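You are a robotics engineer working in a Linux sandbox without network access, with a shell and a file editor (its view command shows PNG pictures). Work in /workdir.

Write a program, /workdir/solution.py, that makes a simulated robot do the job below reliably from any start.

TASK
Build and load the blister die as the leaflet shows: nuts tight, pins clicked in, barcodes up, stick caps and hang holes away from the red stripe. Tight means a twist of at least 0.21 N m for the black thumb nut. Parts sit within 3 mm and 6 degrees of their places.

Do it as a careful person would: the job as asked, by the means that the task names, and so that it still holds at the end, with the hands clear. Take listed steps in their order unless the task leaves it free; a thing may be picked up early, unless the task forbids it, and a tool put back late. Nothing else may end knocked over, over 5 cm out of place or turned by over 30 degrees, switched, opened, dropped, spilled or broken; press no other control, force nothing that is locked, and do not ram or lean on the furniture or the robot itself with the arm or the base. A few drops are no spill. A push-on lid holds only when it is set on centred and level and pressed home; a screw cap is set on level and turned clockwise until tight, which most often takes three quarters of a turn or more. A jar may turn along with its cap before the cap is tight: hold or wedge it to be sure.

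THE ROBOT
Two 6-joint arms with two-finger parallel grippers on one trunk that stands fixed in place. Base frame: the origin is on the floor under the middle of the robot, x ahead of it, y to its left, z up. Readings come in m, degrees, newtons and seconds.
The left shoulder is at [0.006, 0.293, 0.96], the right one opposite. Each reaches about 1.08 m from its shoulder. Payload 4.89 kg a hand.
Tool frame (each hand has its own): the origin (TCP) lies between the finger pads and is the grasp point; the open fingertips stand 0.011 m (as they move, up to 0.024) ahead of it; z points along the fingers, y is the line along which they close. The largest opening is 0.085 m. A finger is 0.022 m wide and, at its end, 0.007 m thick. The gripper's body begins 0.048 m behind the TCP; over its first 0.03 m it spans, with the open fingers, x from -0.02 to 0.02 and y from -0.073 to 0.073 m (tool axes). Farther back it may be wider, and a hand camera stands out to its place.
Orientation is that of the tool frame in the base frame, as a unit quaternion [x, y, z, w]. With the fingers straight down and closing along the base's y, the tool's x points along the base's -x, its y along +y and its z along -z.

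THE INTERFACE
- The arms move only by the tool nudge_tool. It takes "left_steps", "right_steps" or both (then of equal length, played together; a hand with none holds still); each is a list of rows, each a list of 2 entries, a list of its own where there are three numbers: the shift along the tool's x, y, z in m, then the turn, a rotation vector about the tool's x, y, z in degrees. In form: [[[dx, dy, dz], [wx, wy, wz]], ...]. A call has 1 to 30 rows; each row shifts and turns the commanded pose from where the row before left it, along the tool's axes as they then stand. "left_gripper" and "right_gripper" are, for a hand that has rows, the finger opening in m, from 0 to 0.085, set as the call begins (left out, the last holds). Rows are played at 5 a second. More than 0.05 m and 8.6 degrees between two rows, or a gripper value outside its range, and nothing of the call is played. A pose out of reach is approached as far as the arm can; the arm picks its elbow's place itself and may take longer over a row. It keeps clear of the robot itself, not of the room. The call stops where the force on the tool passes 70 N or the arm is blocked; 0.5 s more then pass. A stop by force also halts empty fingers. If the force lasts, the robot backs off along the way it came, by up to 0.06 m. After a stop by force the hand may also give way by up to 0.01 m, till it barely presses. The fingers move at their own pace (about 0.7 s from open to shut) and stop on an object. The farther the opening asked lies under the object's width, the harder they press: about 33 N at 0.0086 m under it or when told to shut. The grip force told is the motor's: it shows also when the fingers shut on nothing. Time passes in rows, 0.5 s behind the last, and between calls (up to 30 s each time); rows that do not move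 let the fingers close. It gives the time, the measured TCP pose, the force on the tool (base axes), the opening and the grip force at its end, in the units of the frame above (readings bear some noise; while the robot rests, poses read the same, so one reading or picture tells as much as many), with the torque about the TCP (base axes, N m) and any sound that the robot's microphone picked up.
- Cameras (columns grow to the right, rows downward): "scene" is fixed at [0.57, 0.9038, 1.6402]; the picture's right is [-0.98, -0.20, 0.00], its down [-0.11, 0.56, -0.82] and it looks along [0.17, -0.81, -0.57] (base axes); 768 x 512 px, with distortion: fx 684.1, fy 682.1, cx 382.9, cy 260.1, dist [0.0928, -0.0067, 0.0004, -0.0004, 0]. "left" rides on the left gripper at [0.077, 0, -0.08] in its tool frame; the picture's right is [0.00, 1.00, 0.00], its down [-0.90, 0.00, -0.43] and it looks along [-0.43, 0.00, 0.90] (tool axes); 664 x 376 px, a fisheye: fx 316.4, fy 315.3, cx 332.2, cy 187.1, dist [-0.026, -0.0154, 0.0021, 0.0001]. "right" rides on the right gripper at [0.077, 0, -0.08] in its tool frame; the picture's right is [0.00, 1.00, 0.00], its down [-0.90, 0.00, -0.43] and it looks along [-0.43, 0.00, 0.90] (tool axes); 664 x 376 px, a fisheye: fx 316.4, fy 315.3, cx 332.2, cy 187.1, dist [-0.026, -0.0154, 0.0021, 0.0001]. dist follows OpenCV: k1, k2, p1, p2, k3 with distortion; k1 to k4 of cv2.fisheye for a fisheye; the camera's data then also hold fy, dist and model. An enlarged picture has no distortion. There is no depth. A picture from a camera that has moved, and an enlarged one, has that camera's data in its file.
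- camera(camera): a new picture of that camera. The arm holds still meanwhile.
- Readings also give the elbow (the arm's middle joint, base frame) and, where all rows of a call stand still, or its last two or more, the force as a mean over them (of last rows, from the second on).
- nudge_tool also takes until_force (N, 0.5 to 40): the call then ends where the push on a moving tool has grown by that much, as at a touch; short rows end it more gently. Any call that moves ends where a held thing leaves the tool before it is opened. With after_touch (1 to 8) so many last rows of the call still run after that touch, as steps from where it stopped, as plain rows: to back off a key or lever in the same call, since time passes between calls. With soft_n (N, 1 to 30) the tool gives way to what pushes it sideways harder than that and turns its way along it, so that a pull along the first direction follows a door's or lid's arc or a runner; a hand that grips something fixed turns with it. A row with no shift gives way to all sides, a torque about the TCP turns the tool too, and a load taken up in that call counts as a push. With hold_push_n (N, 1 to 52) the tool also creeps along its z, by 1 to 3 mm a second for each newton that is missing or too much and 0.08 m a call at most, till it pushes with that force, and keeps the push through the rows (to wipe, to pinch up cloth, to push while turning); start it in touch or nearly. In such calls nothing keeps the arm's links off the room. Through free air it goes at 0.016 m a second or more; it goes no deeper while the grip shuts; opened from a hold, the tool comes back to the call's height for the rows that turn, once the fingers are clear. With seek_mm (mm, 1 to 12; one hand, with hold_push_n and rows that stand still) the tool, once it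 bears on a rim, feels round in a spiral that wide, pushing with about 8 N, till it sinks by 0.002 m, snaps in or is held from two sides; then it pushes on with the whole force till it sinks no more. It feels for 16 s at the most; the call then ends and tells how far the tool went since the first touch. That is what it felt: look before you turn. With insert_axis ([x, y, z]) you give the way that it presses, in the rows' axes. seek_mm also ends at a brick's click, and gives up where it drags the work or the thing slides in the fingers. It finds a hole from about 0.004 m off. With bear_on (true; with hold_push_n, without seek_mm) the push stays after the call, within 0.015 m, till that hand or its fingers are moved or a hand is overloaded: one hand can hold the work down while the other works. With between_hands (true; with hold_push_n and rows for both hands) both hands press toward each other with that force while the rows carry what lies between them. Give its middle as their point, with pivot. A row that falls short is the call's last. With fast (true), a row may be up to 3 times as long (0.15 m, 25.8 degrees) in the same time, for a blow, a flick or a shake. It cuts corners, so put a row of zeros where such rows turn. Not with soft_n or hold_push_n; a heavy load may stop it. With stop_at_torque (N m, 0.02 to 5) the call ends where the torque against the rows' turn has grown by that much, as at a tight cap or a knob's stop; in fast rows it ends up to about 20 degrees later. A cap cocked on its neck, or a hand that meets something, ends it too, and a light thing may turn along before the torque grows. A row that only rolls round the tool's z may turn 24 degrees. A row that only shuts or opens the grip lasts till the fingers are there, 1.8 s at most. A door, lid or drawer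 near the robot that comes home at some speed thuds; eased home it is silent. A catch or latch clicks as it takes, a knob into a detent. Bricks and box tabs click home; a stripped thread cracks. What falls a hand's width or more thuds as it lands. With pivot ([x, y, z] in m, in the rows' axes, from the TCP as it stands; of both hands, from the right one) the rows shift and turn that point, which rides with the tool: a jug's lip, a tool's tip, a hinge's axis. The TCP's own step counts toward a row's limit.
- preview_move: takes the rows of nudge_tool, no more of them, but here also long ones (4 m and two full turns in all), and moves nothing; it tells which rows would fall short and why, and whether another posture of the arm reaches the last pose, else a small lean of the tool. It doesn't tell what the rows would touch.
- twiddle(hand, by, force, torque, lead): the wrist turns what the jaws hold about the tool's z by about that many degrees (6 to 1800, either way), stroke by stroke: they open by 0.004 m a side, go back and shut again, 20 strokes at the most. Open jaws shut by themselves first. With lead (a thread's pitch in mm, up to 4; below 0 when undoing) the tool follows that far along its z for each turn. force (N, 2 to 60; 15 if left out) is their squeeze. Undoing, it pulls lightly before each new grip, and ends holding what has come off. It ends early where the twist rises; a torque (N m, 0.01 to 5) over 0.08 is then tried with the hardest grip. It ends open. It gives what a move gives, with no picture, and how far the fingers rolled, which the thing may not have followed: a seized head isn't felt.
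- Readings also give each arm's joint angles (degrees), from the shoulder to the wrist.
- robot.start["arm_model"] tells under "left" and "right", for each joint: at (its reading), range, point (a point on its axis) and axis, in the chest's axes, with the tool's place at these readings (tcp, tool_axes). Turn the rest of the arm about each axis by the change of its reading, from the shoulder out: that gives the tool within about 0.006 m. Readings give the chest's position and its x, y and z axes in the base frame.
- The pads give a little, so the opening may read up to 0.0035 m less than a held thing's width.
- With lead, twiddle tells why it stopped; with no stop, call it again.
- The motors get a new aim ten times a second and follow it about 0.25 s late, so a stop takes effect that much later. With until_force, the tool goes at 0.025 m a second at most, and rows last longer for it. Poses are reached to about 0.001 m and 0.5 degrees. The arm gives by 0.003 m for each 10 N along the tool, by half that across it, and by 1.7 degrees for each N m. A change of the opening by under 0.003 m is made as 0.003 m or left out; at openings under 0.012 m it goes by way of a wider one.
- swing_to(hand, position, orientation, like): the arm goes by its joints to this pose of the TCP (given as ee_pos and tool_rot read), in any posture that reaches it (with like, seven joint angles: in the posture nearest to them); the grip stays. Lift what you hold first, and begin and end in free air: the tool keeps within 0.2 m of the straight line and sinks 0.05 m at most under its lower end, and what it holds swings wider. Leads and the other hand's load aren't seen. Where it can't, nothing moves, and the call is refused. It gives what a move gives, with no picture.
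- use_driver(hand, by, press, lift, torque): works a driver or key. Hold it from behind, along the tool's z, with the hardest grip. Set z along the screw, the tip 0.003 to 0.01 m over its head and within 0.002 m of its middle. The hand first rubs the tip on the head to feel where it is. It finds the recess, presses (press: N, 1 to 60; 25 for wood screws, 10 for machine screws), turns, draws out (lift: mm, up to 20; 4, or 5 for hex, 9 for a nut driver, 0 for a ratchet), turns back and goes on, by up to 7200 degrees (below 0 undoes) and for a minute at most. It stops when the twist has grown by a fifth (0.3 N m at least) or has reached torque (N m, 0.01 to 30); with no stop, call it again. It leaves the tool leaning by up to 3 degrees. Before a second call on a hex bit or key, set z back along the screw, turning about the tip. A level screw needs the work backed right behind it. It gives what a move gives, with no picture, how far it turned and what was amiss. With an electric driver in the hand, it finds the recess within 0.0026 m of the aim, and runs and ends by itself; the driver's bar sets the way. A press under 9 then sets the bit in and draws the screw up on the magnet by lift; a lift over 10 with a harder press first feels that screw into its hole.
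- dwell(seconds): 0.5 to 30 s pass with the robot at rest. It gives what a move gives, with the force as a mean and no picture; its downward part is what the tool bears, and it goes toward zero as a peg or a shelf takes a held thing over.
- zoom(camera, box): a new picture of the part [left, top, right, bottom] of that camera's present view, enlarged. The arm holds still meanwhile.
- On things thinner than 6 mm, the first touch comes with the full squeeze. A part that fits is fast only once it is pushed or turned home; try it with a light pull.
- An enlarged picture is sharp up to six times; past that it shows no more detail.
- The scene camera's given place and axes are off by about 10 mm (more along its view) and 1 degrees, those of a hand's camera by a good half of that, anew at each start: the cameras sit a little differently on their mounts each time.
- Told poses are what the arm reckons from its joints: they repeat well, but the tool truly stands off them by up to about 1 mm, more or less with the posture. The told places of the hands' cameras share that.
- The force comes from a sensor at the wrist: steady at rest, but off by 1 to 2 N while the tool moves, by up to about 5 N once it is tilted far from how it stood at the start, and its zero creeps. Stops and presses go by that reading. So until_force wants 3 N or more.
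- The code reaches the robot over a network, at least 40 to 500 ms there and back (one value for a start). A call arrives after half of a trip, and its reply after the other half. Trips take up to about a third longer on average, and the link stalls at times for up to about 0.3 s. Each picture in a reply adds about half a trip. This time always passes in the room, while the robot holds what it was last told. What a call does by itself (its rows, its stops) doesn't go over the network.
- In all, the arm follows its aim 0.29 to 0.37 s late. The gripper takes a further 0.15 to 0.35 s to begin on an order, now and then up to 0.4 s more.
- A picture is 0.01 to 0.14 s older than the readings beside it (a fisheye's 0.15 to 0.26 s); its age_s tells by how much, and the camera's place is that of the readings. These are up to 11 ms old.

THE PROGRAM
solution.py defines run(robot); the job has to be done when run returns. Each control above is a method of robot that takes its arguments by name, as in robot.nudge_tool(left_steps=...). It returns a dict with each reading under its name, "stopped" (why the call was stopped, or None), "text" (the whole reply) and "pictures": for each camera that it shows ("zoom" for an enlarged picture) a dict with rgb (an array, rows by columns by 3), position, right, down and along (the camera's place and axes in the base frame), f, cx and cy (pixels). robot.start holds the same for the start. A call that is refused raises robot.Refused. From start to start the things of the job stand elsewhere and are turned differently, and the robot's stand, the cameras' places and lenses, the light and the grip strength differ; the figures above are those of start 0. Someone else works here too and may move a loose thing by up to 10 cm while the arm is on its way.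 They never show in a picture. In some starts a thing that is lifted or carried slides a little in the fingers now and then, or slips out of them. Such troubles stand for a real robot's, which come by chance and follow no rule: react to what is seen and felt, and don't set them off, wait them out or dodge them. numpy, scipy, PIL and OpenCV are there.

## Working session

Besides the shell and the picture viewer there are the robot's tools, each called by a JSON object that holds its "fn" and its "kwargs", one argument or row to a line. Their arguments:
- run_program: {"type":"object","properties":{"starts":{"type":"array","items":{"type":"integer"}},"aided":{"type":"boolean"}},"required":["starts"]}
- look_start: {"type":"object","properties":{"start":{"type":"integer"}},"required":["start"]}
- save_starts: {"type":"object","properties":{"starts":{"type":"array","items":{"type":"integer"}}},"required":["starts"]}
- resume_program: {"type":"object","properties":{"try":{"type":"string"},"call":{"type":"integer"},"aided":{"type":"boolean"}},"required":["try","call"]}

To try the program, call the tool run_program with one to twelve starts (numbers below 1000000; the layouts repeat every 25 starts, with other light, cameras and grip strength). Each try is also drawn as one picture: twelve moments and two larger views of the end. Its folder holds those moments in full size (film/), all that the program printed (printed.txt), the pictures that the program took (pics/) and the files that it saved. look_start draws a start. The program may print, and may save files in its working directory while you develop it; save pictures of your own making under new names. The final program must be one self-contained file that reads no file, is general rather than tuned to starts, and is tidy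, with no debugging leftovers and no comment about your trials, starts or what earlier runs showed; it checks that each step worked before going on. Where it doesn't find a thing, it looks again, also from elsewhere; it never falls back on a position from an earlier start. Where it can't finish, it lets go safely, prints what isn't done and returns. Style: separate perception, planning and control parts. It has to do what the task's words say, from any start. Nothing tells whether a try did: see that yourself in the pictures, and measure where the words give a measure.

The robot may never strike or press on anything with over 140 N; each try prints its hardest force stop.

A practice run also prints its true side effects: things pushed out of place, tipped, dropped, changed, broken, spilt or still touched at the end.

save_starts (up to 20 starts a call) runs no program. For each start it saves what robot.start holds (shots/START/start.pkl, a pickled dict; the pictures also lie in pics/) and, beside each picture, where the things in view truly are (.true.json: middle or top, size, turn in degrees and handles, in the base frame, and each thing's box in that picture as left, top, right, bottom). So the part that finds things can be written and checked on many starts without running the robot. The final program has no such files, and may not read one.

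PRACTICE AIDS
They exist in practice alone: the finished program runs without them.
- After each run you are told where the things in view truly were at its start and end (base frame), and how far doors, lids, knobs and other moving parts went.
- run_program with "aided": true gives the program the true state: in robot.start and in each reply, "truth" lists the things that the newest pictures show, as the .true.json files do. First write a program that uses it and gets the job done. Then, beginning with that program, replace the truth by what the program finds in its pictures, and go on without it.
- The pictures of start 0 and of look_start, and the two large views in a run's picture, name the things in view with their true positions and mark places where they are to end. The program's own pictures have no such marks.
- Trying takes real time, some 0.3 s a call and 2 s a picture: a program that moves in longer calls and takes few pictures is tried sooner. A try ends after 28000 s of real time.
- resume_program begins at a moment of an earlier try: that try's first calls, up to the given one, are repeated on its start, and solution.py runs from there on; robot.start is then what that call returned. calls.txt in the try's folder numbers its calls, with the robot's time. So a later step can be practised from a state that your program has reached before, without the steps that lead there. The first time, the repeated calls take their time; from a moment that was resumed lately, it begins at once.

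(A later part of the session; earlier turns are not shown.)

{"fn": "run_program", "kwargs": {
  "starts": [50,51,52,53,54,55,56,57]
}}

```text
start 50: the program ran to its end; ended at 3423 s after 2831 calls; force stops 0; side effects: none; picture: runs/020_start50/film.png
truly, at the start (base frame, m): nest board middle [0.942, 0.108, 0.765], turned -98.0 degrees; riser bar middle [0.671, 0.084, 0.752], turned -11.0 degrees; trial blister middle [0.755, -0.412, 0.755], turned -88.0 degrees; trial glue stick middle [0.689, -0.732, 0.752], turned 140.0 degrees; trial card middle [0.982, -0.337, 0.758], turned -78.0 degrees; riser bar middle [0.777, 0.095, 0.752], turned -168.0 degrees; trial blister middle [0.72, -0.588, 0.755], turned 18.0 degrees; trial glue stick middle [0.907, -0.65, 0.752], turned 134.0 degrees; trial card middle [0.919, -0.485, 0.758], turned -62.0 degrees; guide pin middle [0.676, -0.031, 0.746], turned 145.0 degrees; guide pin middle [0.787, -0.331, 0.746], turned 34.0 degrees; guide pin middle [0.647, -0.344, 0.746], turned 108.0 degrees; guide pin middle [0.754, -0.106, 0.746], turned -105.0 degrees; guide pin middle [0.729, -0.065, 0.746], turned 152.0 degrees; guide pin middle [0.994, -0.184, 0.746], turned 170.0 degrees; black thumb nut middle [0.797, -0.015, 0.748], turned 172.0 degrees
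truly, at the end (base frame, m): nest board middle [0.861, -0.2, 0.781], turned -90.0 degrees; riser bar middle [0.855, -0.304, 0.764], turned -90.0 degrees; trial blister middle [0.855, -0.163, 0.772], turned -90.0 degrees; trial glue stick middle [0.856, -0.236, 0.772], turned -91.0 degrees; trial card middle [0.989, -0.325, 0.758], turned -69.0 degrees; riser bar middle [0.855, -0.096, 0.764], turned 90.0 degrees; trial blister middle [0.856, -0.235, 0.772], turned 90.0 degrees; trial glue stick middle [0.852, -0.164, 0.772], turned -90.0 degrees; trial card middle [0.855, -0.236, 0.788], turned -90.0 degrees; guide pin middle [0.938, -0.164, 0.792], turned -121.0 degrees; guide pin middle [0.9, -0.2, 0.792], turned 167.0 degrees; guide pin middle [0.928, -0.141, 0.792], turned 173.0 degrees; guide pin middle [0.937, -0.236, 0.791], turned -116.0 degrees; guide pin middle [0.81, -0.271, 0.792], turned 129.0 degrees; guide pin middle [0.7, -0.179, 0.758], turned 93.0 degrees; black thumb nut middle [0.855, -0.304, 0.794], turned 161.0 degrees
Trying again: the right arm fell short of its aim
Trying again: the right arm was stopped in row 8 (right hand): the held thing left the tool; the commanded pose is now the m
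Not done: guide pin 2 of 6
Trying again: a guide pin is not to be found
Not done: guide pin 5 of 6
Not done: guide pin 6 of 6
Trying again: the fingers didn't shut on a blister as they should
Trying again: a blister has slipped out of the fingers
Trying again: a card has slipped out of the fingers
Giving up: no card can be reached
Not done: card 2 of 2

start 51: the program ran to its end; ended at 4023 s after 2483 calls; force stops 1, the hardest at 70 N; side effects: none; picture: runs/020_start51/film.png
truly, at the start (base frame, m): nest board middle [0.91, 0.159, 0.765], turned -101.0 degrees; riser bar middle [0.663, 0.093, 0.752], turned -178.0 degrees; trial blister middle [0.732, -0.403, 0.755], turned -93.0 degrees; trial glue stick middle [0.739, -0.578, 0.752], turned -116.0 degrees; trial card middle [0.959, -0.365, 0.758], turned -87.0 degrees; riser bar middle [0.743, 0.169, 0.752], turned -13.0 degrees; trial blister middle [0.739, -0.496, 0.755], turned -92.0 degrees; trial glue stick middle [0.748, -0.68, 0.752], turned -30.0 degrees; trial card middle [0.913, -0.454, 0.758], turned -85.0 degrees; guide pin middle [0.724, 0.019, 0.746], turned 95.0 degrees; guide pin middle [0.767, -0.069, 0.746], turned -159.0 degrees; guide pin middle [0.807, -0.006, 0.746], turned -42.0 degrees; guide pin middle [0.755, -0.313, 0.746], turned 100.0 degrees; guide pin middle [0.7, -0.032, 0.746], turned -67.0 degrees; guide pin middle [0.867, -0.592, 0.746], turned 169.0 degrees; black thumb nut middle [0.757, -0.225, 0.748], turned -94.0 degrees
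truly, at the end (base frame, m): nest board middle [0.861, -0.2, 0.781], turned -90.0 degrees; riser bar middle [0.856, -0.304, 0.764], turned 90.0 degrees; trial blister middle [0.855, -0.237, 0.772], turned -90.0 degrees; trial glue stick middle [0.855, -0.237, 0.772], turned -89.0 degrees; trial card middle [0.855, -0.165, 0.788], turned -90.0 degrees; riser bar middle [0.855, -0.097, 0.764], turned -90.0 degrees; trial blister middle [0.856, -0.164, 0.772], turned -89.0 degrees; trial glue stick middle [0.857, -0.163, 0.772], turned -89.0 degrees; trial card middle [0.856, -0.237, 0.788], turned -90.0 degrees; guide pin middle [0.728, -0.172, 0.75], turned 98.0 degrees; guide pin middle [0.937, -0.164, 0.792], turned -148.0 degrees; guide pin middle [0.9, -0.2, 0.792], turned 72.0 degrees; guide pin middle [0.811, -0.2, 0.792], turned 145.0 degrees; guide pin middle [0.937, -0.236, 0.792], turned 145.0 degrees; guide pin middle [0.811, -0.272, 0.792], turned 61.0 degrees; black thumb nut middle [0.855, -0.096, 0.794], turned -77.0 degrees
Trying again: the right arm was stopped in row 5 (right hand): the held thing left the tool; the commanded pose is now the m
Trying again: a guide pin is not to be found
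Trying again: the right arm fell short of its aim
Not done: guide pin 6 of 6

start 52: the program ran to its end; ended at 2362 s after 1914 calls; force stops 2, the hardest at 70 N; side effects: none; picture: runs/020_start52/film.png
truly, at the start (base frame, m): nest board middle [0.838, 0.086, 0.765], turned -97.0 degrees; riser bar middle [0.627, 0.047, 0.752], turned 23.0 degrees; trial blister middle [0.7, -0.458, 0.755], turned -92.0 degrees; trial glue stick middle [0.712, -0.603, 0.752], turned -86.0 degrees; trial card middle [0.892, -0.437, 0.758], turned -80.0 degrees; riser bar middle [0.7, 0.08, 0.752], turned 0.0 degrees; trial blister middle [0.736, -0.539, 0.755], turned -85.0 degrees; trial glue stick middle [0.795, -0.715, 0.752], turned -152.0 degrees; trial card middle [0.953, -0.59, 0.758], turned -80.0 degrees; guide pin middle [0.963, -0.122, 0.746], turned 76.0 degrees; guide pin middle [0.699, -0.032, 0.746], turned 75.0 degrees; guide pin middle [0.599, -0.103, 0.746], turned -130.0 degrees; guide pin middle [0.928, -0.268, 0.746], turned -27.0 degrees; guide pin middle [0.647, -0.387, 0.746], turned -50.0 degrees; guide pin middle [0.709, -0.168, 0.746], turned 155.0 degrees; black thumb nut middle [0.711, -0.105, 0.748], turned 45.0 degrees
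truly, at the end (base frame, m): nest board middle [0.812, -0.249, 0.781], turned -90.0 degrees; riser bar middle [0.806, -0.145, 0.764], turned -90.0 degrees; trial blister middle [0.805, -0.286, 0.772], turned -90.0 degrees; trial glue stick middle [0.805, -0.214, 0.772], turned -90.0 degrees; trial card middle [0.806, -0.286, 0.788], turned -90.0 degrees; riser bar middle [0.805, -0.354, 0.764], turned -90.0 degrees; trial blister middle [0.805, -0.214, 0.772], turned -90.0 degrees; trial glue stick middle [0.807, -0.285, 0.772], turned -91.0 degrees; trial card middle [0.804, -0.214, 0.788], turned -90.0 degrees; guide pin middle [0.851, -0.249, 0.792], turned -180.0 degrees; guide pin middle [0.647, -0.158, 0.758], turned 111.0 degrees; guide pin middle [0.761, -0.321, 0.792], turned -29.0 degrees; guide pin middle [0.761, -0.249, 0.792], turned 113.0 degrees; guide pin middle [0.888, -0.285, 0.792], turned 145.0 degrees; guide pin middle [0.888, -0.213, 0.792], turned -159.0 degrees; black thumb nut middle [0.805, -0.146, 0.794], turned 87.0 degrees
Trying again: the right arm was stopped in row 8 (right hand): the held thing left the tool; the commanded pose is now the m
Trying again: the right arm fell short of its aim
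Trying again: a standing guide pin has slipped out of the fingers
Trying again: a guide pin is not to be found
Not done: guide pin 6 of 6

start 53: the program ran to its end; ended at 1400 s after 927 calls; force stops 2, the hardest at 70 N; side effects: none; picture: runs/020_start53/film.png
truly, at the start (base frame, m): nest board middle [0.902, 0.131, 0.765], turned -91.0 degrees; riser bar middle [0.691, 0.172, 0.752], turned 7.0 degrees; trial blister middle [0.765, -0.412, 0.755], turned -74.0 degrees; trial glue stick middle [0.648, -0.388, 0.752], turned 167.0 degrees; trial card middle [0.934, -0.402, 0.758], turned -95.0 degrees; riser bar middle [0.755, 0.043, 0.752], turned -8.0 degrees; trial blister middle [0.903, -0.714, 0.755], turned 119.0 degrees; trial glue stick middle [0.724, -0.598, 0.752], turned -174.0 degrees; trial card middle [0.845, -0.542, 0.758], turned -73.0 degrees; guide pin middle [0.643, -0.018, 0.746], turned -85.0 degrees; guide pin middle [0.761, -0.082, 0.746], turned 177.0 degrees; guide pin middle [0.959, -0.31, 0.746], turned -56.0 degrees; guide pin middle [0.687, 0.059, 0.746], turned -126.0 degrees; guide pin middle [0.918, -0.062, 0.746], turned 131.0 degrees; guide pin middle [0.755, -0.217, 0.746], turned 141.0 degrees; black thumb nut middle [0.805, -0.064, 0.748], turned -174.0 degrees
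truly, at the end (base frame, m): nest board middle [0.861, -0.2, 0.781], turned -90.0 degrees; riser bar middle [0.854, -0.096, 0.764], turned -90.0 degrees; trial blister middle [0.854, -0.235, 0.772], turned -90.0 degrees; trial glue stick middle [0.855, -0.163, 0.772], turned -91.0 degrees; trial card middle [0.855, -0.235, 0.788], turned -90.0 degrees; riser bar middle [0.854, -0.304, 0.764], turned -90.0 degrees; trial blister middle [0.856, -0.164, 0.772], turned 89.0 degrees; trial glue stick middle [0.855, -0.236, 0.772], turned -90.0 degrees; trial card middle [0.854, -0.164, 0.788], turned -90.0 degrees; guide pin middle [0.81, -0.128, 0.792], turned 156.0 degrees; guide pin middle [0.9, -0.2, 0.792], turned 97.0 degrees; guide pin middle [0.81, -0.2, 0.792], turned 86.0 degrees; guide pin middle [0.81, -0.271, 0.792], turned 141.0 degrees; guide pin middle [0.937, -0.236, 0.792], turned 75.0 degrees; guide pin middle [0.937, -0.165, 0.792], turned 128.0 degrees; black thumb nut middle [0.855, -0.096, 0.794], turned -66.0 degrees
Trying again: the fingers didn't shut on a blister as they should

start 54: the program ran to its end; ended at 1158 s after 871 calls; force stops 0; side effects: none; picture: runs/020_start54/film.png
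truly, at the start (base frame, m): nest board middle [0.869, 0.079, 0.765], turned -90.0 degrees; riser bar middle [0.645, 0.086, 0.752], turned -169.0 degrees; trial blister middle [0.669, -0.423, 0.755], turned 84.0 degrees; trial glue stick middle [0.895, -0.734, 0.752], turned 158.0 degrees; trial card middle [0.896, -0.498, 0.758], turned -93.0 degrees; riser bar middle [0.721, 0.136, 0.752], turned 4.0 degrees; trial blister middle [0.704, -0.557, 0.755], turned -90.0 degrees; trial glue stick middle [0.744, -0.764, 0.752], turned -162.0 degrees; trial card middle [0.879, -0.625, 0.758], turned -80.0 degrees; guide pin middle [0.583, -0.152, 0.746], turned -41.0 degrees; guide pin middle [0.652, -0.039, 0.746], turned 33.0 degrees; guide pin middle [0.777, -0.46, 0.746], turned -71.0 degrees; guide pin middle [0.733, -0.048, 0.746], turned 76.0 degrees; guide pin middle [0.849, -0.405, 0.746], turned 4.0 degrees; guide pin middle [0.99, -0.238, 0.746], turned -70.0 degrees; black thumb nut middle [0.707, -0.143, 0.748], turned 59.0 degrees
truly, at the end (base frame, m): nest board middle [0.812, -0.25, 0.781], turned -90.0 degrees; riser bar middle [0.806, -0.146, 0.764], turned 90.0 degrees; trial blister middle [0.805, -0.287, 0.772], turned 90.0 degrees; trial glue stick middle [0.806, -0.214, 0.772], turned -90.0 degrees; trial card middle [0.806, -0.286, 0.788], turned -90.0 degrees; riser bar middle [0.806, -0.354, 0.764], turned -90.0 degrees; trial blister middle [0.805, -0.215, 0.772], turned -90.0 degrees; trial glue stick middle [0.807, -0.286, 0.772], turned -90.0 degrees; trial card middle [0.805, -0.215, 0.788], turned -90.0 degrees; guide pin middle [0.761, -0.179, 0.792], turned 157.0 degrees; guide pin middle [0.761, -0.25, 0.792], turned 86.0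 degrees; guide pin middle [0.888, -0.214, 0.792], turned 145.0 degrees; guide pin middle [0.851, -0.25, 0.792], turned -47.0 degrees; guide pin middle [0.761, -0.322, 0.792], turned 144.0 degrees; guide pin middle [0.888, -0.286, 0.792], turned 117.0 degrees; black thumb nut middle [0.805, -0.354, 0.794], turned 65.0 degrees

start 55: the program ran to its end; ended at 1562 s after 1088 calls; force stops 1, the hardest at 70 N; side effects: none; picture: runs/020_start55/film.png
truly, at the start (base frame, m): nest board middle [0.89, 0.103, 0.765], turned -116.0 degrees; riser bar middle [0.64, 0.08, 0.752], turned 0.0 degrees; trial blister middle [0.668, -0.471, 0.755], turned -89.0 degrees; trial glue stick middle [0.719, -0.584, 0.752], turned -16.0 degrees; trial card middle [0.935, -0.487, 0.758], turned -100.0 degrees; riser bar middle [0.903, -0.083, 0.752], turned -87.0 degrees; trial blister middle [0.878, -0.751, 0.755], turned 107.0 degrees; trial glue stick middle [0.712, -0.399, 0.752], turned -90.0 degrees; trial card middle [0.957, -0.601, 0.758], turned -73.0 degrees; guide pin middle [0.696, -0.179, 0.746], turned 55.0 degrees; guide pin middle [0.691, 0.121, 0.746], turned 40.0 degrees; guide pin middle [0.946, -0.306, 0.746], turned 109.0 degrees; guide pin middle [0.705, -0.231, 0.746], turned -104.0 degrees; guide pin middle [0.669, -0.087, 0.746], turned 163.0 degrees; guide pin middle [0.61, -0.415, 0.746], turned -127.0 degrees; black thumb nut middle [0.704, 0.03, 0.748], turned 75.0 degrees
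truly, at the end (base frame, m): nest board middle [0.811, -0.25, 0.781], turned -90.0 degrees; riser bar middle [0.805, -0.146, 0.764], turned -90.0 degrees; trial blister middle [0.805, -0.286, 0.772], turned -90.0 degrees; trial glue stick middle [0.805, -0.285, 0.772], turned -90.0 degrees; trial card middle [0.806, -0.286, 0.788], turned -90.0 degrees; riser bar middle [0.806, -0.354, 0.764], turned -90.0 degrees; trial blister middle [0.806, -0.215, 0.772], turned 90.0 degrees; trial glue stick middle [0.806, -0.214, 0.772], turned -90.0 degrees; trial card middle [0.805, -0.214, 0.788], turned -90.0 degrees; guide pin middle [0.762, -0.322, 0.796], turned -143.0 degrees; guide pin middle [0.76, -0.25, 0.792], turned 121.0 degrees; guide pin middle [0.887, -0.215, 0.792], turned 145.0 degrees; guide pin middle [0.887, -0.286, 0.792], turned -60.0 degrees; guide pin middle [0.76, -0.179, 0.792], turned 160.0 degrees; guide pin middle [0.85, -0.25, 0.792], turned -160.0 degrees; black thumb nut middle [0.805, -0.146, 0.794], turned 68.0 degrees
Trying again: the right arm was stopped in row 2 (right hand): the held thing left the tool; the commanded pose is now the m
Trying again: the fingers didn't shut on a blister as they should

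start 56: the program ran to its end; ended at 1367 s after 888 calls; force stops 3, the hardest at 70 N; side effects: none; picture: runs/020_start56/film.png
truly, at the start (base frame, m): nest board middle [0.866, 0.151, 0.765], turned -93.0 degrees; riser bar middle [0.624, 0.113, 0.752], turned -168.0 degrees; trial blister middle [0.739, -0.382, 0.755], turned -95.0 degrees; trial glue stick middle [0.779, -0.714, 0.752], turned -83.0 degrees; trial card middle [0.935, -0.427, 0.758], turned -92.0 degrees; riser bar middle [0.697, 0.14, 0.752], turned -5.0 degrees; trial blister middle [0.695, -0.513, 0.755], turned 145.0 degrees; trial glue stick middle [0.847, -0.649, 0.752], turned 100.0 degrees; trial card middle [0.93, -0.552, 0.758], turned -112.0 degrees; guide pin middle [0.595, -0.258, 0.746], turned -30.0 degrees; guide pin middle [0.711, -0.099, 0.746], turned 106.0 degrees; guide pin middle [0.712, -0.271, 0.746], turned -115.0 degrees; guide pin middle [0.714, -0.003, 0.746], turned 129.0 degrees; guide pin middle [0.614, -0.347, 0.746], turned -15.0 degrees; guide pin middle [0.838, -0.365, 0.746], turned 153.0 degrees; black thumb nut middle [0.808, -0.029, 0.748], turned -79.0 degrees
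truly, at the end (base frame, m): nest board middle [0.812, -0.2, 0.781], turned -90.0 degrees; riser bar middle [0.806, -0.096, 0.764], turned 90.0 degrees; trial blister middle [0.805, -0.236, 0.772], turned -90.0 degrees; trial glue stick middle [0.805, -0.237, 0.772], turned -90.0 degrees; trial card middle [0.805, -0.164, 0.788], turned -90.0 degrees; riser bar middle [0.805, -0.304, 0.764], turned -90.0 degrees; trial blister middle [0.806, -0.165, 0.772], turned 90.0 degrees; trial glue stick middle [0.806, -0.164, 0.772], turned -90.0 degrees; trial card middle [0.805, -0.236, 0.788], turned -90.0 degrees; guide pin middle [0.888, -0.236, 0.792], turned -144.0 degrees; guide pin middle [0.888, -0.165, 0.792], turned 17.0 degrees; guide pin middle [0.761, -0.129, 0.792], turned 100.0 degrees; guide pin middle [0.851, -0.2, 0.792], turned 85.0 degrees; guide pin middle [0.761, -0.272, 0.792], turned 146.0 degrees; guide pin middle [0.761, -0.2, 0.792], turned 155.0 degrees; black thumb nut middle [0.805, -0.096, 0.794], turned -104.0 degrees

start 57: the program ran to its end; ended at 1615 s after 886 calls; force stops 0; side effects: none; picture: runs/020_start57/film.png
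truly, at the start (base frame, m): nest board middle [0.872, 0.088, 0.765], turned -93.0 degrees; riser bar middle [0.648, 0.096, 0.752], turned 9.0 degrees; trial blister middle [0.682, -0.448, 0.755], turned 83.0 degrees; trial glue stick middle [0.738, -0.59, 0.752], turned -6.0 degrees; trial card middle [0.851, -0.474, 0.758], turned -73.0 degrees; riser bar middle [0.72, 0.094, 0.752], turned -4.0 degrees; trial blister middle [0.935, -0.691, 0.755], turned -85.0 degrees; trial glue stick middle [0.766, -0.787, 0.752], turned -81.0 degrees; trial card middle [0.855, -0.578, 0.758], turned -98.0 degrees; guide pin middle [0.742, -0.045, 0.746], turned 85.0 degrees; guide pin middle [0.602, -0.215, 0.746], turned 83.0 degrees; guide pin middle [0.925, -0.287, 0.746], turned 171.0 degrees; guide pin middle [0.911, -0.129, 0.746], turned 60.0 degrees; guide pin middle [0.655, -0.543, 0.746], turned -77.0 degrees; guide pin middle [0.71, -0.359, 0.746], turned 59.0 degrees; black thumb nut middle [0.661, -0.062, 0.748], turned 29.0 degrees
truly, at the end (base frame, m): nest board middle [0.812, -0.25, 0.781], turned -90.0 degrees; riser bar middle [0.805, -0.146, 0.764], turned -90.0 degrees; trial blister middle [0.805, -0.285, 0.772], turned 90.0 degrees; trial glue stick middle [0.805, -0.214, 0.772], turned -89.0 degrees; trial card middle [0.805, -0.213, 0.788], turned -90.0 degrees; riser bar middle [0.805, -0.354, 0.764], turned -90.0 degrees; trial blister middle [0.806, -0.214, 0.772], turned -90.0 degrees; trial glue stick middle [0.805, -0.285, 0.772], turned -90.0 degrees; trial card middle [0.805, -0.286, 0.788], turned -90.0 degrees; guide pin middle [0.761, -0.25, 0.792], turned 75.0 degrees; guide pin middle [0.761, -0.178, 0.792], turned -4.0 degrees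; guide pin middle [0.851, -0.25, 0.792], turned 155.0 degrees; guide pin middle [0.887, -0.285, 0.792], turned 128.0 degrees; guide pin middle [0.761, -0.321, 0.792], turned 55.0 degrees; guide pin middle [0.888, -0.214, 0.792], turned 132.0 degrees; black thumb nut middle [0.805, -0.146, 0.794], turned 24.0 degrees
Trying again: the fingers didn't shut on a blister as they should
```

```bash
cd /workdir/dev; mkdir -p snaps; cp -r src snaps/src_020; cd /workdir/runs; cut -c1-190 020_start54/log.txt | grep -v "regrip" | sed -n '1,200p'
```

```text
survey [ 0.8065 -0.2507  0.752 ] {}
take guide pin right t=101.4 pic=27 at [-226.  103.   -6.] yaw -41 lean 20 w 11.8 cost 0.2+0.7
  feel t=103.7 d=[-0.3  0.6  1.7] r=[0.2 0.1 0.2] w=18.1 g=0.1 F=[-0.1  0.6  0.9]
  inhand 28 w=11.8 g=41.4 x=-1.5 z=0.0 p=0.0 (1.00) x=-3.5 z=-0.9 p=2.5 (1.00)
  inhand 29 w=11.8 g=42.2 x=-1.4 z=0.0 p=0.0 (1.00) x=-3.8 z=-1.2 p=2.4 (1.00)
  feel t=117.8 d=[-0.  -0.8  0. ] r=[-0.2 -0.1 -0.1] w=11.8 g=41.8 F=[ 0.2 -0.3  2.2]
  seen 30 standing guide pin [-0.1 -1.   0. ] 0.0 (0.97 0.84) [-0.4 -0.8  0.8] 0.0 (0.97 0.84)
= rack_pin True 121.7
miss guide pin [-74. 198.  -6.] pic 32
  take: plan anew 138.9 33
take guide pin right t=147.3 pic=35 at [-124.  168.   -6.] yaw 72 lean 20 w 11.8 cost 0.2+0.7
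  feel t=149.6 d=[0.3 0.6 1.5] r=[0.2 0.3 0.2] w=17.8 g=0.0 F=[0.3 0.8 1.8]
  inhand 36 w=11.5 g=41.6 x=0.2 z=0.0 p=0.0 (0.95) x=-2.7 z=-1.3 p=4.0 (0.95)
  inhand 37 w=11.5 g=42.0 x=0.2 z=0.0 p=0.0 (1.00) x=-2.9 z=-1.6 p=3.1 (1.00)
  feel t=168.5 d=[-0.2  0.1  0.1] r=[-0.2 -0.1  0.2] w=11.5 g=42.1 F=[-0.1 -0.3  1.8]
  seen 38 standing guide pin [ 0.5 -0.9  0. ] 0.0 (0.97 0.84) [ 0.2 -0.7  0.9] 0.0 (0.97 0.84)
= rack_pin True 172.7
take guide pin right t=182.7 pic=40 at [ -31. -205.   -6.] yaw -70 lean 20 w 11.8 cost 0.2+0.7
  feel t=185.2 d=[ 0.2 -0.1  1.5] r=[ 0.1 -0.4  0.1] w=17.8 g=0.4 F=[-0.2  0.1  0.9]
  inhand 41 w=11.8 g=42.1 x=-1.4 z=0.0 p=0.0 (1.00) x=-5.0 z=-1.8 p=3.4 (1.00)
  inhand 42 w=11.8 g=42.0 x=-1.3 z=0.0 p=0.0 (1.00) x=-4.3 z=-1.5 p=3.1 (1.00)
  feel t=199.4 d=[ 0.8 -0.2  0.7] r=[-0.1  0.2  0.1] w=11.8 g=41.7 F=[-0.3 -0.1  1.6]
  seen 43 standing guide pin [ 0.8 -0.7  0. ] 0.0 (0.97 0.89) [ 0.4 -0.3  1.5] 0.0 (0.97 0.89)
= rack_pin True 203.4
take guide pin right t=219.1 pic=45 at [-157.  209.   -6.] yaw 33 lean 20 w 11.8 cost 0.2+1.6
  feel t=221.8 d=[-0.   0.8  1.3] r=[-0.1  0.1  0.3] w=17.8 g=0.0 F=[0.4 0.7 1.1]
  inhand 46 w=11.8 g=41.8 x=-0.6 z=0.0 p=0.0 (1.00) x=-3.5 z=-1.4 p=3.0 (1.00)
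  inhand 47 w=11.8 g=41.5 x=-0.5 z=0.0 p=0.0 (0.95) x=-6.0 z=-2.7 p=5.2 (0.96)
  feel t=240.2 d=[0.5 0.1 0.6] r=[ 0.4 -0.2  0.3] w=11.8 g=41.4 F=[1.2 0.4 1.2]
  seen 48 standing guide pin [0.8 0.3 0. ] 0.0 (0.90 0.84) [0.8 0.5 0.5] 0.0 (0.90 0.84)
= rack_pin True 244.1
take guide pin right t=258.9 pic=50 at [  37. -156.   -6.] yaw 4 lean 12 w 11.8 cost 0.2+1.4
  feel t=261.0 d=[0.1 0.4 1.2] r=[-0.  -0.2  0.1] w=17.8 g=0.0 F=[-0.3  0.6  2.6]
  inhand 51 w=11.8 g=41.4 x=-0.6 z=0.0 p=0.0 (0.96) x=-1.6 z=-0.6 p=1.8 (0.96)
  inhand 52 w=11.8 g=41.9 x=-0.6 z=-0.0 p=0.0 (0.88) x=0.5 z=0.7 p=-0.7 (0.92)
  feel t=282.3 d=[ 0.1 -0.3  0.4] r=[-0.2 -0.2  0.1] w=11.8 g=42.1 F=[-0.6 -0.3  1.4]
  seen 53 standing guide pin [ 0.  -0.4  0. ] 0.0 (1.00 0.38) [-0.6 -0.1  1.3] 0.0 (1.00 0.38)
= rack_pin True 286.3
take guide pin right t=296.2 pic=55 at [182.  16.  -6.] yaw -71 lean 10 w 26.8 cost 3.0+0.4
  feel t=298.3 d=[0.1 0.3 1.3] r=[-0. -0.  0.] w=32.6 g=0.0 F=[-0.2  0.3  1.6]
  inhand 56 w=26.6 g=41.9 x=0.3 z=0.0 p=0.0 (0.93) x=0.3 z=-0.1 p=0.6 (0.93)
lay down at [-150.  200.   -6.]
  inhand 57 w=26.6 g=41.8 x=0.2 z=-0.0 p=0.0 (0.97) x=0.2 z=-0.1 p=0.0 (0.97)
  feel t=312.8 d=[-0.6 -0.2  0.2] r=[ 0.2 -0.3  0. ] w=26.6 g=41.1 F=[-1.4 -0.2  3.9]
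miss guide pin [-150.  200.   -6.] pic 58
  take: plan anew 323.0 59
take guide pin right t=328.4 pic=61 at [-153.  205.   -6.] yaw -149 lean 20 w 11.8 cost 0.2+0.1
  feel t=330.5 d=[-0.2 -0.1  1.8] r=[ 0.1 -0.3  0.4] w=18.1 g=0.3 F=[-2.2 -0.4  4.9]
  inhand 62 w=11.5 g=41.4 x=-0.0 z=0.0 p=0.0 (0.86) x=-2.7 z=-1.5 p=2.0 (0.90)
  inhand 63 w=11.5 g=41.9 x=0.3 z=0.0 p=0.0 (1.00) x=-2.9 z=-1.5 p=3.8 (1.00)
  feel t=344.8 d=[-0.5 -0.5 -0.5] r=[-0.4  0.2  0.3] w=11.5 g=42.3 F=[1.3 0.6 1.2]
  seen 64 standing guide pin [-0.4 -1.1  0. ] 0.0 (0.97 1.00) [-0.3 -0.8  0.9] 0.0 (0.97 1.00)
= rack_pin True 348.7
take riser bar right t=358.2 pic=66 at [-82. 386.  12.] yaw 94 lean 0 w 24.0 cost 0.0+0.4
  feel t=360.3 d=[ 0.9 -0.4 -0.8] r=[ 0.1 -0.1  0. ] w=29.6 g=0.0 F=[-0.4  0.7  1. ]
  inhand 67 w=24.1 g=41.4 x=1.0 z=0.0 p=0.0 (0.48) x=1.0 z=-0.2 p=0.6 (0.49)
  inhand 68 w=24.1 g=41.8 x=1.0 z=0.0 p=0.0 (0.58) x=1.0 z=-0.2 p=-0.1 (0.58)
  feel t=374.3 d=[ 0.1  0.1 48.1] r=[ 0.1 -0.3 -0.4] w=24.1 g=41.9 F=[0.6 0.9 1. ]
    [381.8] w=24.1 g=42.6 ['the right tool went since the first touch: [-0.0024, 0.0007, -0.0461]', 'stopped in row 3 (right hand): it sank and bears again, or is held from two sides; the co
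  seek t=381.8 d=[-2.5  0.5  1.9] r=[ 0.  -0.2 -0.4] w=24.1 g=42.6 F=[-0.9  0.   1.7]
  feel t=382.9 d=[-1.7  0.7  1.8] r=[ 0.  -0.2 -0.1] w=24.1 g=42.0 F=[-0.2  0.3 -0.4]
  seen 69 riser bar [-0.6  0.   0. ] 0.2 (0.99 0.92) [-0.5  0.  -0.4] 0.2 (0.99 0.91)
= set_riser True 386.9
take riser bar right t=394.9 pic=71 at [-158.  336.   12.] yaw 102 lean 0 w 24.0 cost 0.0+0.4
  feel t=396.8 d=[-0.3 -0.2 -0.5] r=[ 0.   0.  -0.1] w=30.0 g=0.1 F=[0.1 0.8 0.7]
  inhand 72 w=24.1 g=42.2 x=1.1 z=0.0 p=0.0 (0.67) x=0.9 z=0.2 p=-2.5 (0.61)
  inhand 73 w=24.1 g=42.4 x=1.1 z=0.0 p=0.0 (0.71) x=1.1 z=0.1 p=-0.6 (0.73)
  feel t=411.0 d=[ 0.9  0.6 47.7] r=[ 0.3 -0.2 -0.1] w=24.1 g=42.2 F=[-0.3  0.6  1.9]
    [418.5] w=24.1 g=41.5 ['the right tool went since the first touch: [-0.0019, -0.0002, -0.0461]', 'stopped in row 3 (right hand): it sank and bears again, or is held from two sides; the c
  seek t=418.5 d=[-1.   0.3  2. ] r=[ 0.1  0.  -0.1] w=24.1 g=41.5 F=[-1.   0.5  2.2]
  feel t=419.8 d=[-0.6  0.2  2. ] r=[ 0.1 -0.1 -0.1] w=24.1 g=41.7 F=[0.  0.7 0.4]
  seen 74 riser bar [ 0.3 -0.   0. ] 0.1 (0.99 0.91) [ 0.4 -0.  -0.3] 0.1 (0.98 0.89)
= set_riser True 424.6
take nest board right t=433.1 pic=76 at [ 59. 329.  18.] yaw 0 lean 20 w 35.6 cost 1.0+1.4
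  feel t=435.2 d=[0.  0.5 0. ] r=[-0.1  0.2  0.1] w=42.2 g=0.2 F=[-0.6  0.2  1.4]
  inhand 77 w=35.2 g=41.6 x=0.2 z=0.0 p=0.0 (0.97) x=0.2 z=-0.2 p=-0.3 (0.95)
  inhand 78 w=35.2 g=42.1 x=0.2 z=0.0 p=0.0 (1.00) x=0.2 z=-0.2 p=-0.3 (0.97)
  feel t=449.2 d=[0.  0.2 2. ] r=[-0.2 -0.  -0.2] w=34.8 g=42.0 F=[-0.9  0.1  2.4]
  seen 79 nest board [ 0.1 -0.5  0. ] -0.0 (0.96 0.87) [ 0.2 -0.5 -0.3] -0.0 (0.96 0.87)
= set_board True 453.7
take thumb nut right t=462.2 pic=81 at [-99. 107.   4.] yaw -137 lean 10 w 28.0 cost 0.5+0.6
  feel t=464.3 d=[ 0.5  0.1 -0.3] r=[ 0.1  0.1 -0.1] w=34.4 g=0.0 F=[-0.4  0.5  1. ]
  inhand 82 w=27.8 g=41.3 x=0.3 z=0.0 p=0.0 (0.73) x=2.5 z=-1.8 p=-3.9 (0.73)
  inhand 83 w=27.8 g=41.6 x=0.3 z=0.0 p=0.0 (0.67) x=3.8 z=-3.0 p=-4.1 (0.67)
  feel t=477.0 d=[-0.5 -0.5  6.2] r=[-0.1 -0.4 -0.1] w=27.8 g=42.2 F=[-0.6  1.1  1.9]
    [483.4] w=27.8 g=41.9 ['the right tool went since the first touch: [-0.0008, 0.0008, -0.0037]', 'stopped in row 3 (right hand): it sank and bears again, or is held from two sides; the co
  seek t=483.4 d=[-1.4  0.3  2.3] r=[-0.  -0.3 -0.1] w=27.8 g=41.9 F=[-0.3  1.7  1.7]
  feel t=495.9 d=[-0.3  0.4 -0.4] r=[0.2 0.2 0.1] w=34.4 g=0.0 F=[-0.3  0.6  1.1]
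  draw_up True 0.01 [16, 27, 25, 29, 37, 42] z 58.9
  seen 84 thumb nut [-1.4 -0.6  0. ] -0.0 (0.53 1.00) [-1.5 -1.3  1.6] -0.0 (0.53 1.00)
= screw_on_nut True 605.2
take thumb nut right t=620.5 pic=87 at [ 90. 134.   4.] yaw -141 lean 0 w 28.0 cost 0.0+1.4
  feel t=622.5 d=[ 0.7 -0.1  0.5] r=[0.  0.  0.2] w=34.0 g=0.0 F=[-0.2  0.6  1. ]
  inhand 88 w=27.4 g=41.6 x=0.0 z=0.0 p=0.0 (0.65) x=2.1 z=-2.5 p=-4.9 (0.65)
  inhand 89 w=27.4 g=41.4 x=0.0 z=0.0 p=0.0 (0.73) x=2.1 z=-2.6 p=-2.6 (0.75)
  feel t=637.2 d=[-0.5  0.4  2.4] r=[ 0.1  0.  -0.2] w=27.4 g=41.5 F=[-0.5  1.1  1.4]
  feel t=649.0 d=[ 0.5 -0.5  0.8] r=[-0.2 -0.  -0.3] w=34.0 g=0.1 F=[-0.6  0.6  0.9]
  draw_up True -0.01 [30, 35, 42] z 59.8
  seen 90 thumb nut [ 0.1 -0.4  0. ] -0.0 (0.67 1.00) [ 0.1 -0.5  0.2] -0.0 (0.67 1.00)
= screw_on_nut True 750.6
take standing guide pin right t=761.3 pic=92 at [-156.   89.    0.] yaw 0 lean 0 w 11.8 cost 0.0+1.0
  feel t=763.4 d=[-0.3  0.5 -0.3] r=[-0.1 -0.2  0.2] w=18.1 g=0.0 F=[-0.2  1.   0.1]
  inhand 93 w=11.8 g=41.7 x=-0.2 z=-0.0 p=0.0 (1.00) x=0.8 z=-2.0 p=3.6 (1.00)
  inhand 94 w=11.8 g=41.7 x=-0.2 z=0.0 p=0.0 (1.00) x=0.9 z=-2.2 p=3.7 (1.00)
  feel t=776.6 d=[ 0.1 -0.3  6.1] r=[ 0.  -0.2  0.2] w=11.8 g=41.6 F=[-0.5  0.6  1.6]
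    [788.7] w=0.0 g=31.7 ['heard: snap']
  feel t=788.7 d=[ 1.2  0.2 15.2] r=[ 0.1 -0.7  0. ] w=0.0 g=31.7 F=[-4.  -0.6 27.8]
  seen 95 standing guide pin [ 0.4 -0.9  0. ] -0.0 (0.95 1.00) [-0.4 -1.   2. ] -0.0 (1.00 1.00)
= click_in_pin True 791.8
take standing guide pin right t=801.1 pic=97 at [-155.  -18.    0.] yaw 0 lean 0 w 11.8 cost 0.0+1.0
  feel t=803.2 d=[ 0.7  0.3 -0.2] r=[-0.2 -0.2  0. ] w=18.1 g=0.1 F=[-0.3  0.5  1. ]
  inhand 98 w=11.5 g=41.7 x=-0.1 z=0.0 p=0.0 (1.00) x=0.4 z=-1.4 p=3.7 (0.93)
  inhand 99 w=11.5 g=41.5 x=-0.2 z=-0.0 p=0.0 (1.00) x=0.8 z=-2.0 p=3.3 (1.00)
  feel t=816.2 d=[-0.1 -0.5  4.9] r=[ 0.2 -0.2 -0.3] w=11.5 g=41.7 F=[-2.7 -1.7  9.4]
    [828.7] w=0.0 g=31.9 ['heard: snap']
  feel t=828.7 d=[ 0.8 -0.  14.7] r=[-0.1 -0.5  0.2] w=0.0 g=31.9 F=[-4.3  0.7 27.4]
  seen 100 standing guide pin [ 0.2 -0.7  0. ] -0.0 (1.00 1.00) [ 0.9 -0.7 -1.6] -0.0 (1.00 1.00)
= click_in_pin True 831.8
take standing guide pin right t=837.8 pic=102 at [-155.  -55.    0.] yaw 0 lean 0 w 11.8 cost 0.0+1.0
  feel t=839.7 d=[ 0.  -0.   0.1] r=[0. 0. 0.] w=18.1 g=0.0 F=[-0.6  0.5  1.2]
  inhand 103 w=11.8 g=41.1 x=-0.2 z=-0.0 p=0.0 (1.00) x=0.7 z=-1.8 p=2.9 (1.00)
  inhand 104 w=11.8 g=41.9 x=-0.2 z=0.0 p=0.0 (1.00) x=0.9 z=-2.1 p=3.0 (1.00)
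  feel t=852.4 d=[0.2 0.4 4.7] r=[ 0.  -0.1  0.1] w=11.8 g=41.0 F=[-2.8  0.   8.8]
    [865.0] w=0.0 g=32.1 ['heard: snap']
  feel t=865.0 d=[ 0.2 -0.3 14.8] r=[ 0.3 -0.2  0.2] w=0.0 g=32.1 F=[-6.1  0.1 28.5]
  seen 105 standing guide pin [ 0.2 -0.5  0. ] -0.0 (1.00 1.00) [-0.5 -0.5  1.8] -0.0 (1.00 1.00)
= click_in_pin True 868.0
take standing guide pin right t=877.0 pic=107 at [-156.   53.    0.] yaw 0 lean 0 w 11.8 cost 0.0+1.0
  feel t=879.1 d=[-0.  -0.2 -0.7] r=[ 0.1 -0.1 -0.3] w=18.1 g=0.0 F=[0.  0.3 1.2]
  inhand 108 w=11.5 g=41.4 x=0.2 z=0.0 p=0.0 (1.00) x=1.2 z=-2.0 p=3.6 (1.00)
  inhand 109 w=11.5 g=42.1 x=0.1 z=0.0 p=0.0 (1.00) x=1.3 z=-2.2 p=3.1 (1.00)
  feel t=892.0 d=[-0.4  0.1  6. ] r=[ 0.3 -0.1 -0.4] w=11.5 g=41.9 F=[-1.1  0.5  1.3]
    [904.0] w=0.0 g=31.7 ['heard: snap']
  feel t=904.0 d=[ 1.4 -0.  15. ] r=[ 0.3 -0.2 -0. ] w=0.0 g=31.7 F=[-3.6  0.9 33.2]
  seen 110 standing guide pin [ 0.3 -0.6  0. ] -0.0 (0.97 1.00) [-1.  -0.6  3.2] -0.0 (0.97 1.00)
= click_in_pin True 907.1
take standing guide pin right t=915.7 pic=112 at [-155.   18.    0.] yaw 0 lean 0 w 11.8 cost 0.0+1.0
  feel t=917.8 d=[ 0.8  0.5 -0.2] r=[ 0.  -0.3 -0.1] w=18.1 g=0.0 F=[-0.5  0.   0.9]
  inhand 113 w=11.8 g=42.1 x=-0.1 z=0.0 p=0.0 (1.00) x=1.5 z=-2.6 p=2.6 (0.94)
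  inhand 114 w=11.8 g=42.2 x=0.1 z=-0.0 p=0.0 (1.00) x=0.7 z=-1.5 p=4.0 (1.00)
  feel t=930.4 d=[0.1 0.5 5.6] r=[ 0.  -0.2  0.1] w=11.8 g=41.7 F=[-0.2  0.4  1.6]
    [942.3] w=0.0 g=31.9 ['heard: snap']
  feel t=942.3 d=[ 1.6  0.7 14.7] r=[-0.1 -0.2  0.1] w=0.0 g=31.9 F=[-4.7 -0.1 30.2]
  seen 115 standing guide pin [ 0.2 -0.2  0. ] -0.0 (0.95 1.00) [-0.2 -0.2  1. ] -0.0 (0.95 1.00)
= click_in_pin True 945.4
take standing guide pin right t=950.6 pic=117 at [-155.  -91.    0.] yaw 0 lean 0 w 11.8 cost 0.0+1.0
  feel t=952.6 d=[-0.2 -0.8  0.6] r=[0.1 0.  0. ] w=18.1 g=0.2 F=[-0.4  0.3  0.5]
  inhand 118 w=11.8 g=41.6 x=-0.2 z=-0.0 p=0.0 (1.00) x=0.4 z=-1.4 p=4.0 (0.88)
  inhand 119 w=11.5 g=41.8 x=-0.2 z=0.0 p=0.0 (1.00) x=1.1 z=-2.3 p=3.2 (1.00)
  feel t=965.5 d=[-0.4  0.   4.5] r=[0.1 0.1 0.1] w=11.5 g=41.7 F=[-0.5 -0.1  0.2]
    [977.8] w=0.0 g=31.8 ['heard: snap']
  feel t=977.8 d=[ 2.3  1.2 14.9] r=[-0.2 -0.4  0. ] w=0.0 g=31.8 F=[-3.   2.6 29.5]
  seen 120 standing guide pin [ 0.7 -0.2  0. ] -0.0 (1.00 1.00) [ 1.  -0.1 -0.8] -0.0 (1.00 1.00)
= click_in_pin True 980.9
take blister right t=989.5 pic=122 at [-137. -173.   19.] yaw 175 lean 0 w 50.0 cost 0.0+0.0
  feel t=991.5 d=[ 0.6  0.2 -0.1] r=[ 0.3 -0.   0.4] w=55.9 g=0.1 F=[-0.3  0.5  0.5]
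  inhand 123 w=46.6 g=2.2 x=0.8 z=-0.0 p=0.0 (0.29) x=0.7 z=-7.8 p=2.0 (0.73)
  inhand 124 w=46.6 g=2.2 x=0.9 z=0.0 p=0.0 (0.17) x=0.7 z=-7.8 p=1.8 (0.51)
  feel t=1004.9 d=[-0.1 -0.1  1. ] r=[-0.   0.3 -0.4] w=46.6 g=2.0 F=[-0.2  0.1  0.9]
  seen 125 blister [-0.8 -1.2  0. ] 0.1 (0.67 1.00) [-0.8 -1.2  0.4] 0.1 (0.68 1.00)
= load_blister True 1008.8
take blister right t=1017.7 pic=127 at [-104. -307.   19.] yaw 0 lean 0 w 50.0 cost 0.0+0.1
  feel t=1019.7 d=[-0.1 -0.1  0.6] r=[ 0.1 -0.2 -0.4] w=56.2 g=0.0 F=[-0.1  0.3  0.5]
  inhand 128 w=46.2 g=1.7 x=0.1 z=0.0 p=0.0 (0.25) x=-0.2 z=-7.9 p=1.5 (0.70)
  inhand 129 w=46.2 g=2.1 x=0.2 z=0.0 p=0.0 (0.15) x=-0.1 z=-7.8 p=1.2 (0.51)
  feel t=1033.9 d=[-0.5 -0.2  0.1] r=[-0.1 -0.3  0.1] w=46.2 g=2.7 F=[-0.4  0.1  0.3]
  seen 130 blister [-0.2 -0.9  0. ] 0.2 (0.73 1.00) [-0.2 -0.9  0.3] 0.2 (0.74 1.00)
= load_blister True 1037.7
take glue stick right t=1045.4 pic=132 at [ -65. -514.    0.] yaw -72 lean 0 w 24.0 cost 0.0+0.2
  feel t=1047.5 d=[-0.3 -0.3 -0.8] r=[-0.1  0.1  0.1] w=30.0 g=0.0 F=[-0.3  0.1  0.6]
  inhand 133 w=24.1 g=19.8 x=-0.6 z=-0.0 p=0.0 (0.77) x=-3.3 z=2.6 p=1.4 (0.85)
  inhand 134 w=24.1 g=19.5 x=-0.6 z=0.0 p=0.0 (0.62) x=7.3 z=-6.0 p=2.3 (0.69)
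  feel t=1061.9 d=[ 0.6 -0.2  0.4] r=[ 0.2 -0.2  0.2] w=24.1 g=20.5 F=[-0.6  0.4  0.4]
  seen 135 glue stick [ 2.7 -0.7  0. ] 0.5 (0.89 1.00) [ 3.6 -0.6 -1.6] 0.5 (0.88 1.00)
= load_stick True 1065.8
take glue stick right t=1076.0 pic=137 at [  87. -485.    0.] yaw -112 lean 0 w 24.0 cost 0.0+0.5
  feel t=1078.1 d=[-0.5 -0.  -0.2] r=[ 0.1 -0.1  0.4] w=30.0 g=0.1 F=[-0.7  0.1  0.8]
  inhand 138 w=24.1 g=20.1 x=-0.2 z=-0.0 p=0.0 (0.87) x=1.7 z=-2.3 p=-2.8 (0.88)
  inhand 139 w=24.1 g=19.8 x=-0.2 z=0.0 p=0.0 (0.70) x=2.6 z=-0.9 p=5.5 (0.81)
  feel t=1092.8 d=[-0.1  0.6  0.5] r=[-0.   0.1 -0.2] w=24.1 g=19.4 F=[-0.9  0.   0. ]
  seen 140 glue stick [2.6 0.2 0. ] -0.0 (0.89 1.00) [ 3.7  0.2 -1.8] 0.1 (0.88 1.00)
= load_stick True 1097.5
take card right t=1106.2 pic=142 at [  89. -249.    7.] yaw -3 lean 0 w 58.0 cost 0.0+0.1
  feel t=1108.3 d=[ 0.2 -0.2 -0.6] r=[-0.  -0.1  0. ] w=64.0 g=0.0 F=[-0.7 -0.2  0.5]
  inhand 143 w=58.1 g=11.6 x=-0.0 z=0.0 p=0.0 (0.72) x=-0.2 z=-1.1 p=-1.4 (0.82)
  inhand 144 w=58.1 g=11.4 x=0.0 z=-0.0 p=0.0 (0.71) x=-0.2 z=-0.9 p=-1.5 (0.82)
  feel t=1121.5 d=[0.2 0.1 0.2] r=[-0.2  0.1 -0.3] w=58.1 g=11.1 F=[-0.5  0.4  0.7]
  seen 145 card [ 0.1 -0.7  0. ] 0.0 (1.00 1.00) [ 0.4 -0.7 -0.6] 0.0 (1.00 1.00)
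= load_card True 1125.4
take card right t=1134.4 pic=147 at [  72. -376.    7.] yaw 10 lean 0 w 58.0 cost 0.0+0.2
  feel t=1136.5 d=[-0.6  0.  -0.2] r=[ 0.  -0.3  0.2] w=64.0 g=0.0 F=[-0.2  0.1  0.3]
  inhand 148 w=58.1 g=10.9 x=0.1 z=0.0 p=0.0 (0.71) x=-0.1 z=-0.5 p=-0.9 (0.75)
  inhand 149 w=58.1 g=10.7 x=0.1 z=0.0 p=0.0 (0.83) x=-0.1 z=-0.4 p=-0.9 (0.78)
  feel t=1150.4 d=[-0.3 -0.5 -0. ] r=[-0.1 -0.3  0.1] w=58.1 g=10.7 F=[-0.6  0.3 -0.1]
  seen 150 card [-0.2 -1.1  0. ] -0.0 (1.00 0.99) [-0.1 -1.1 -0.3] -0.0 (1.00 0.99)
= load_card True 1154.2
```

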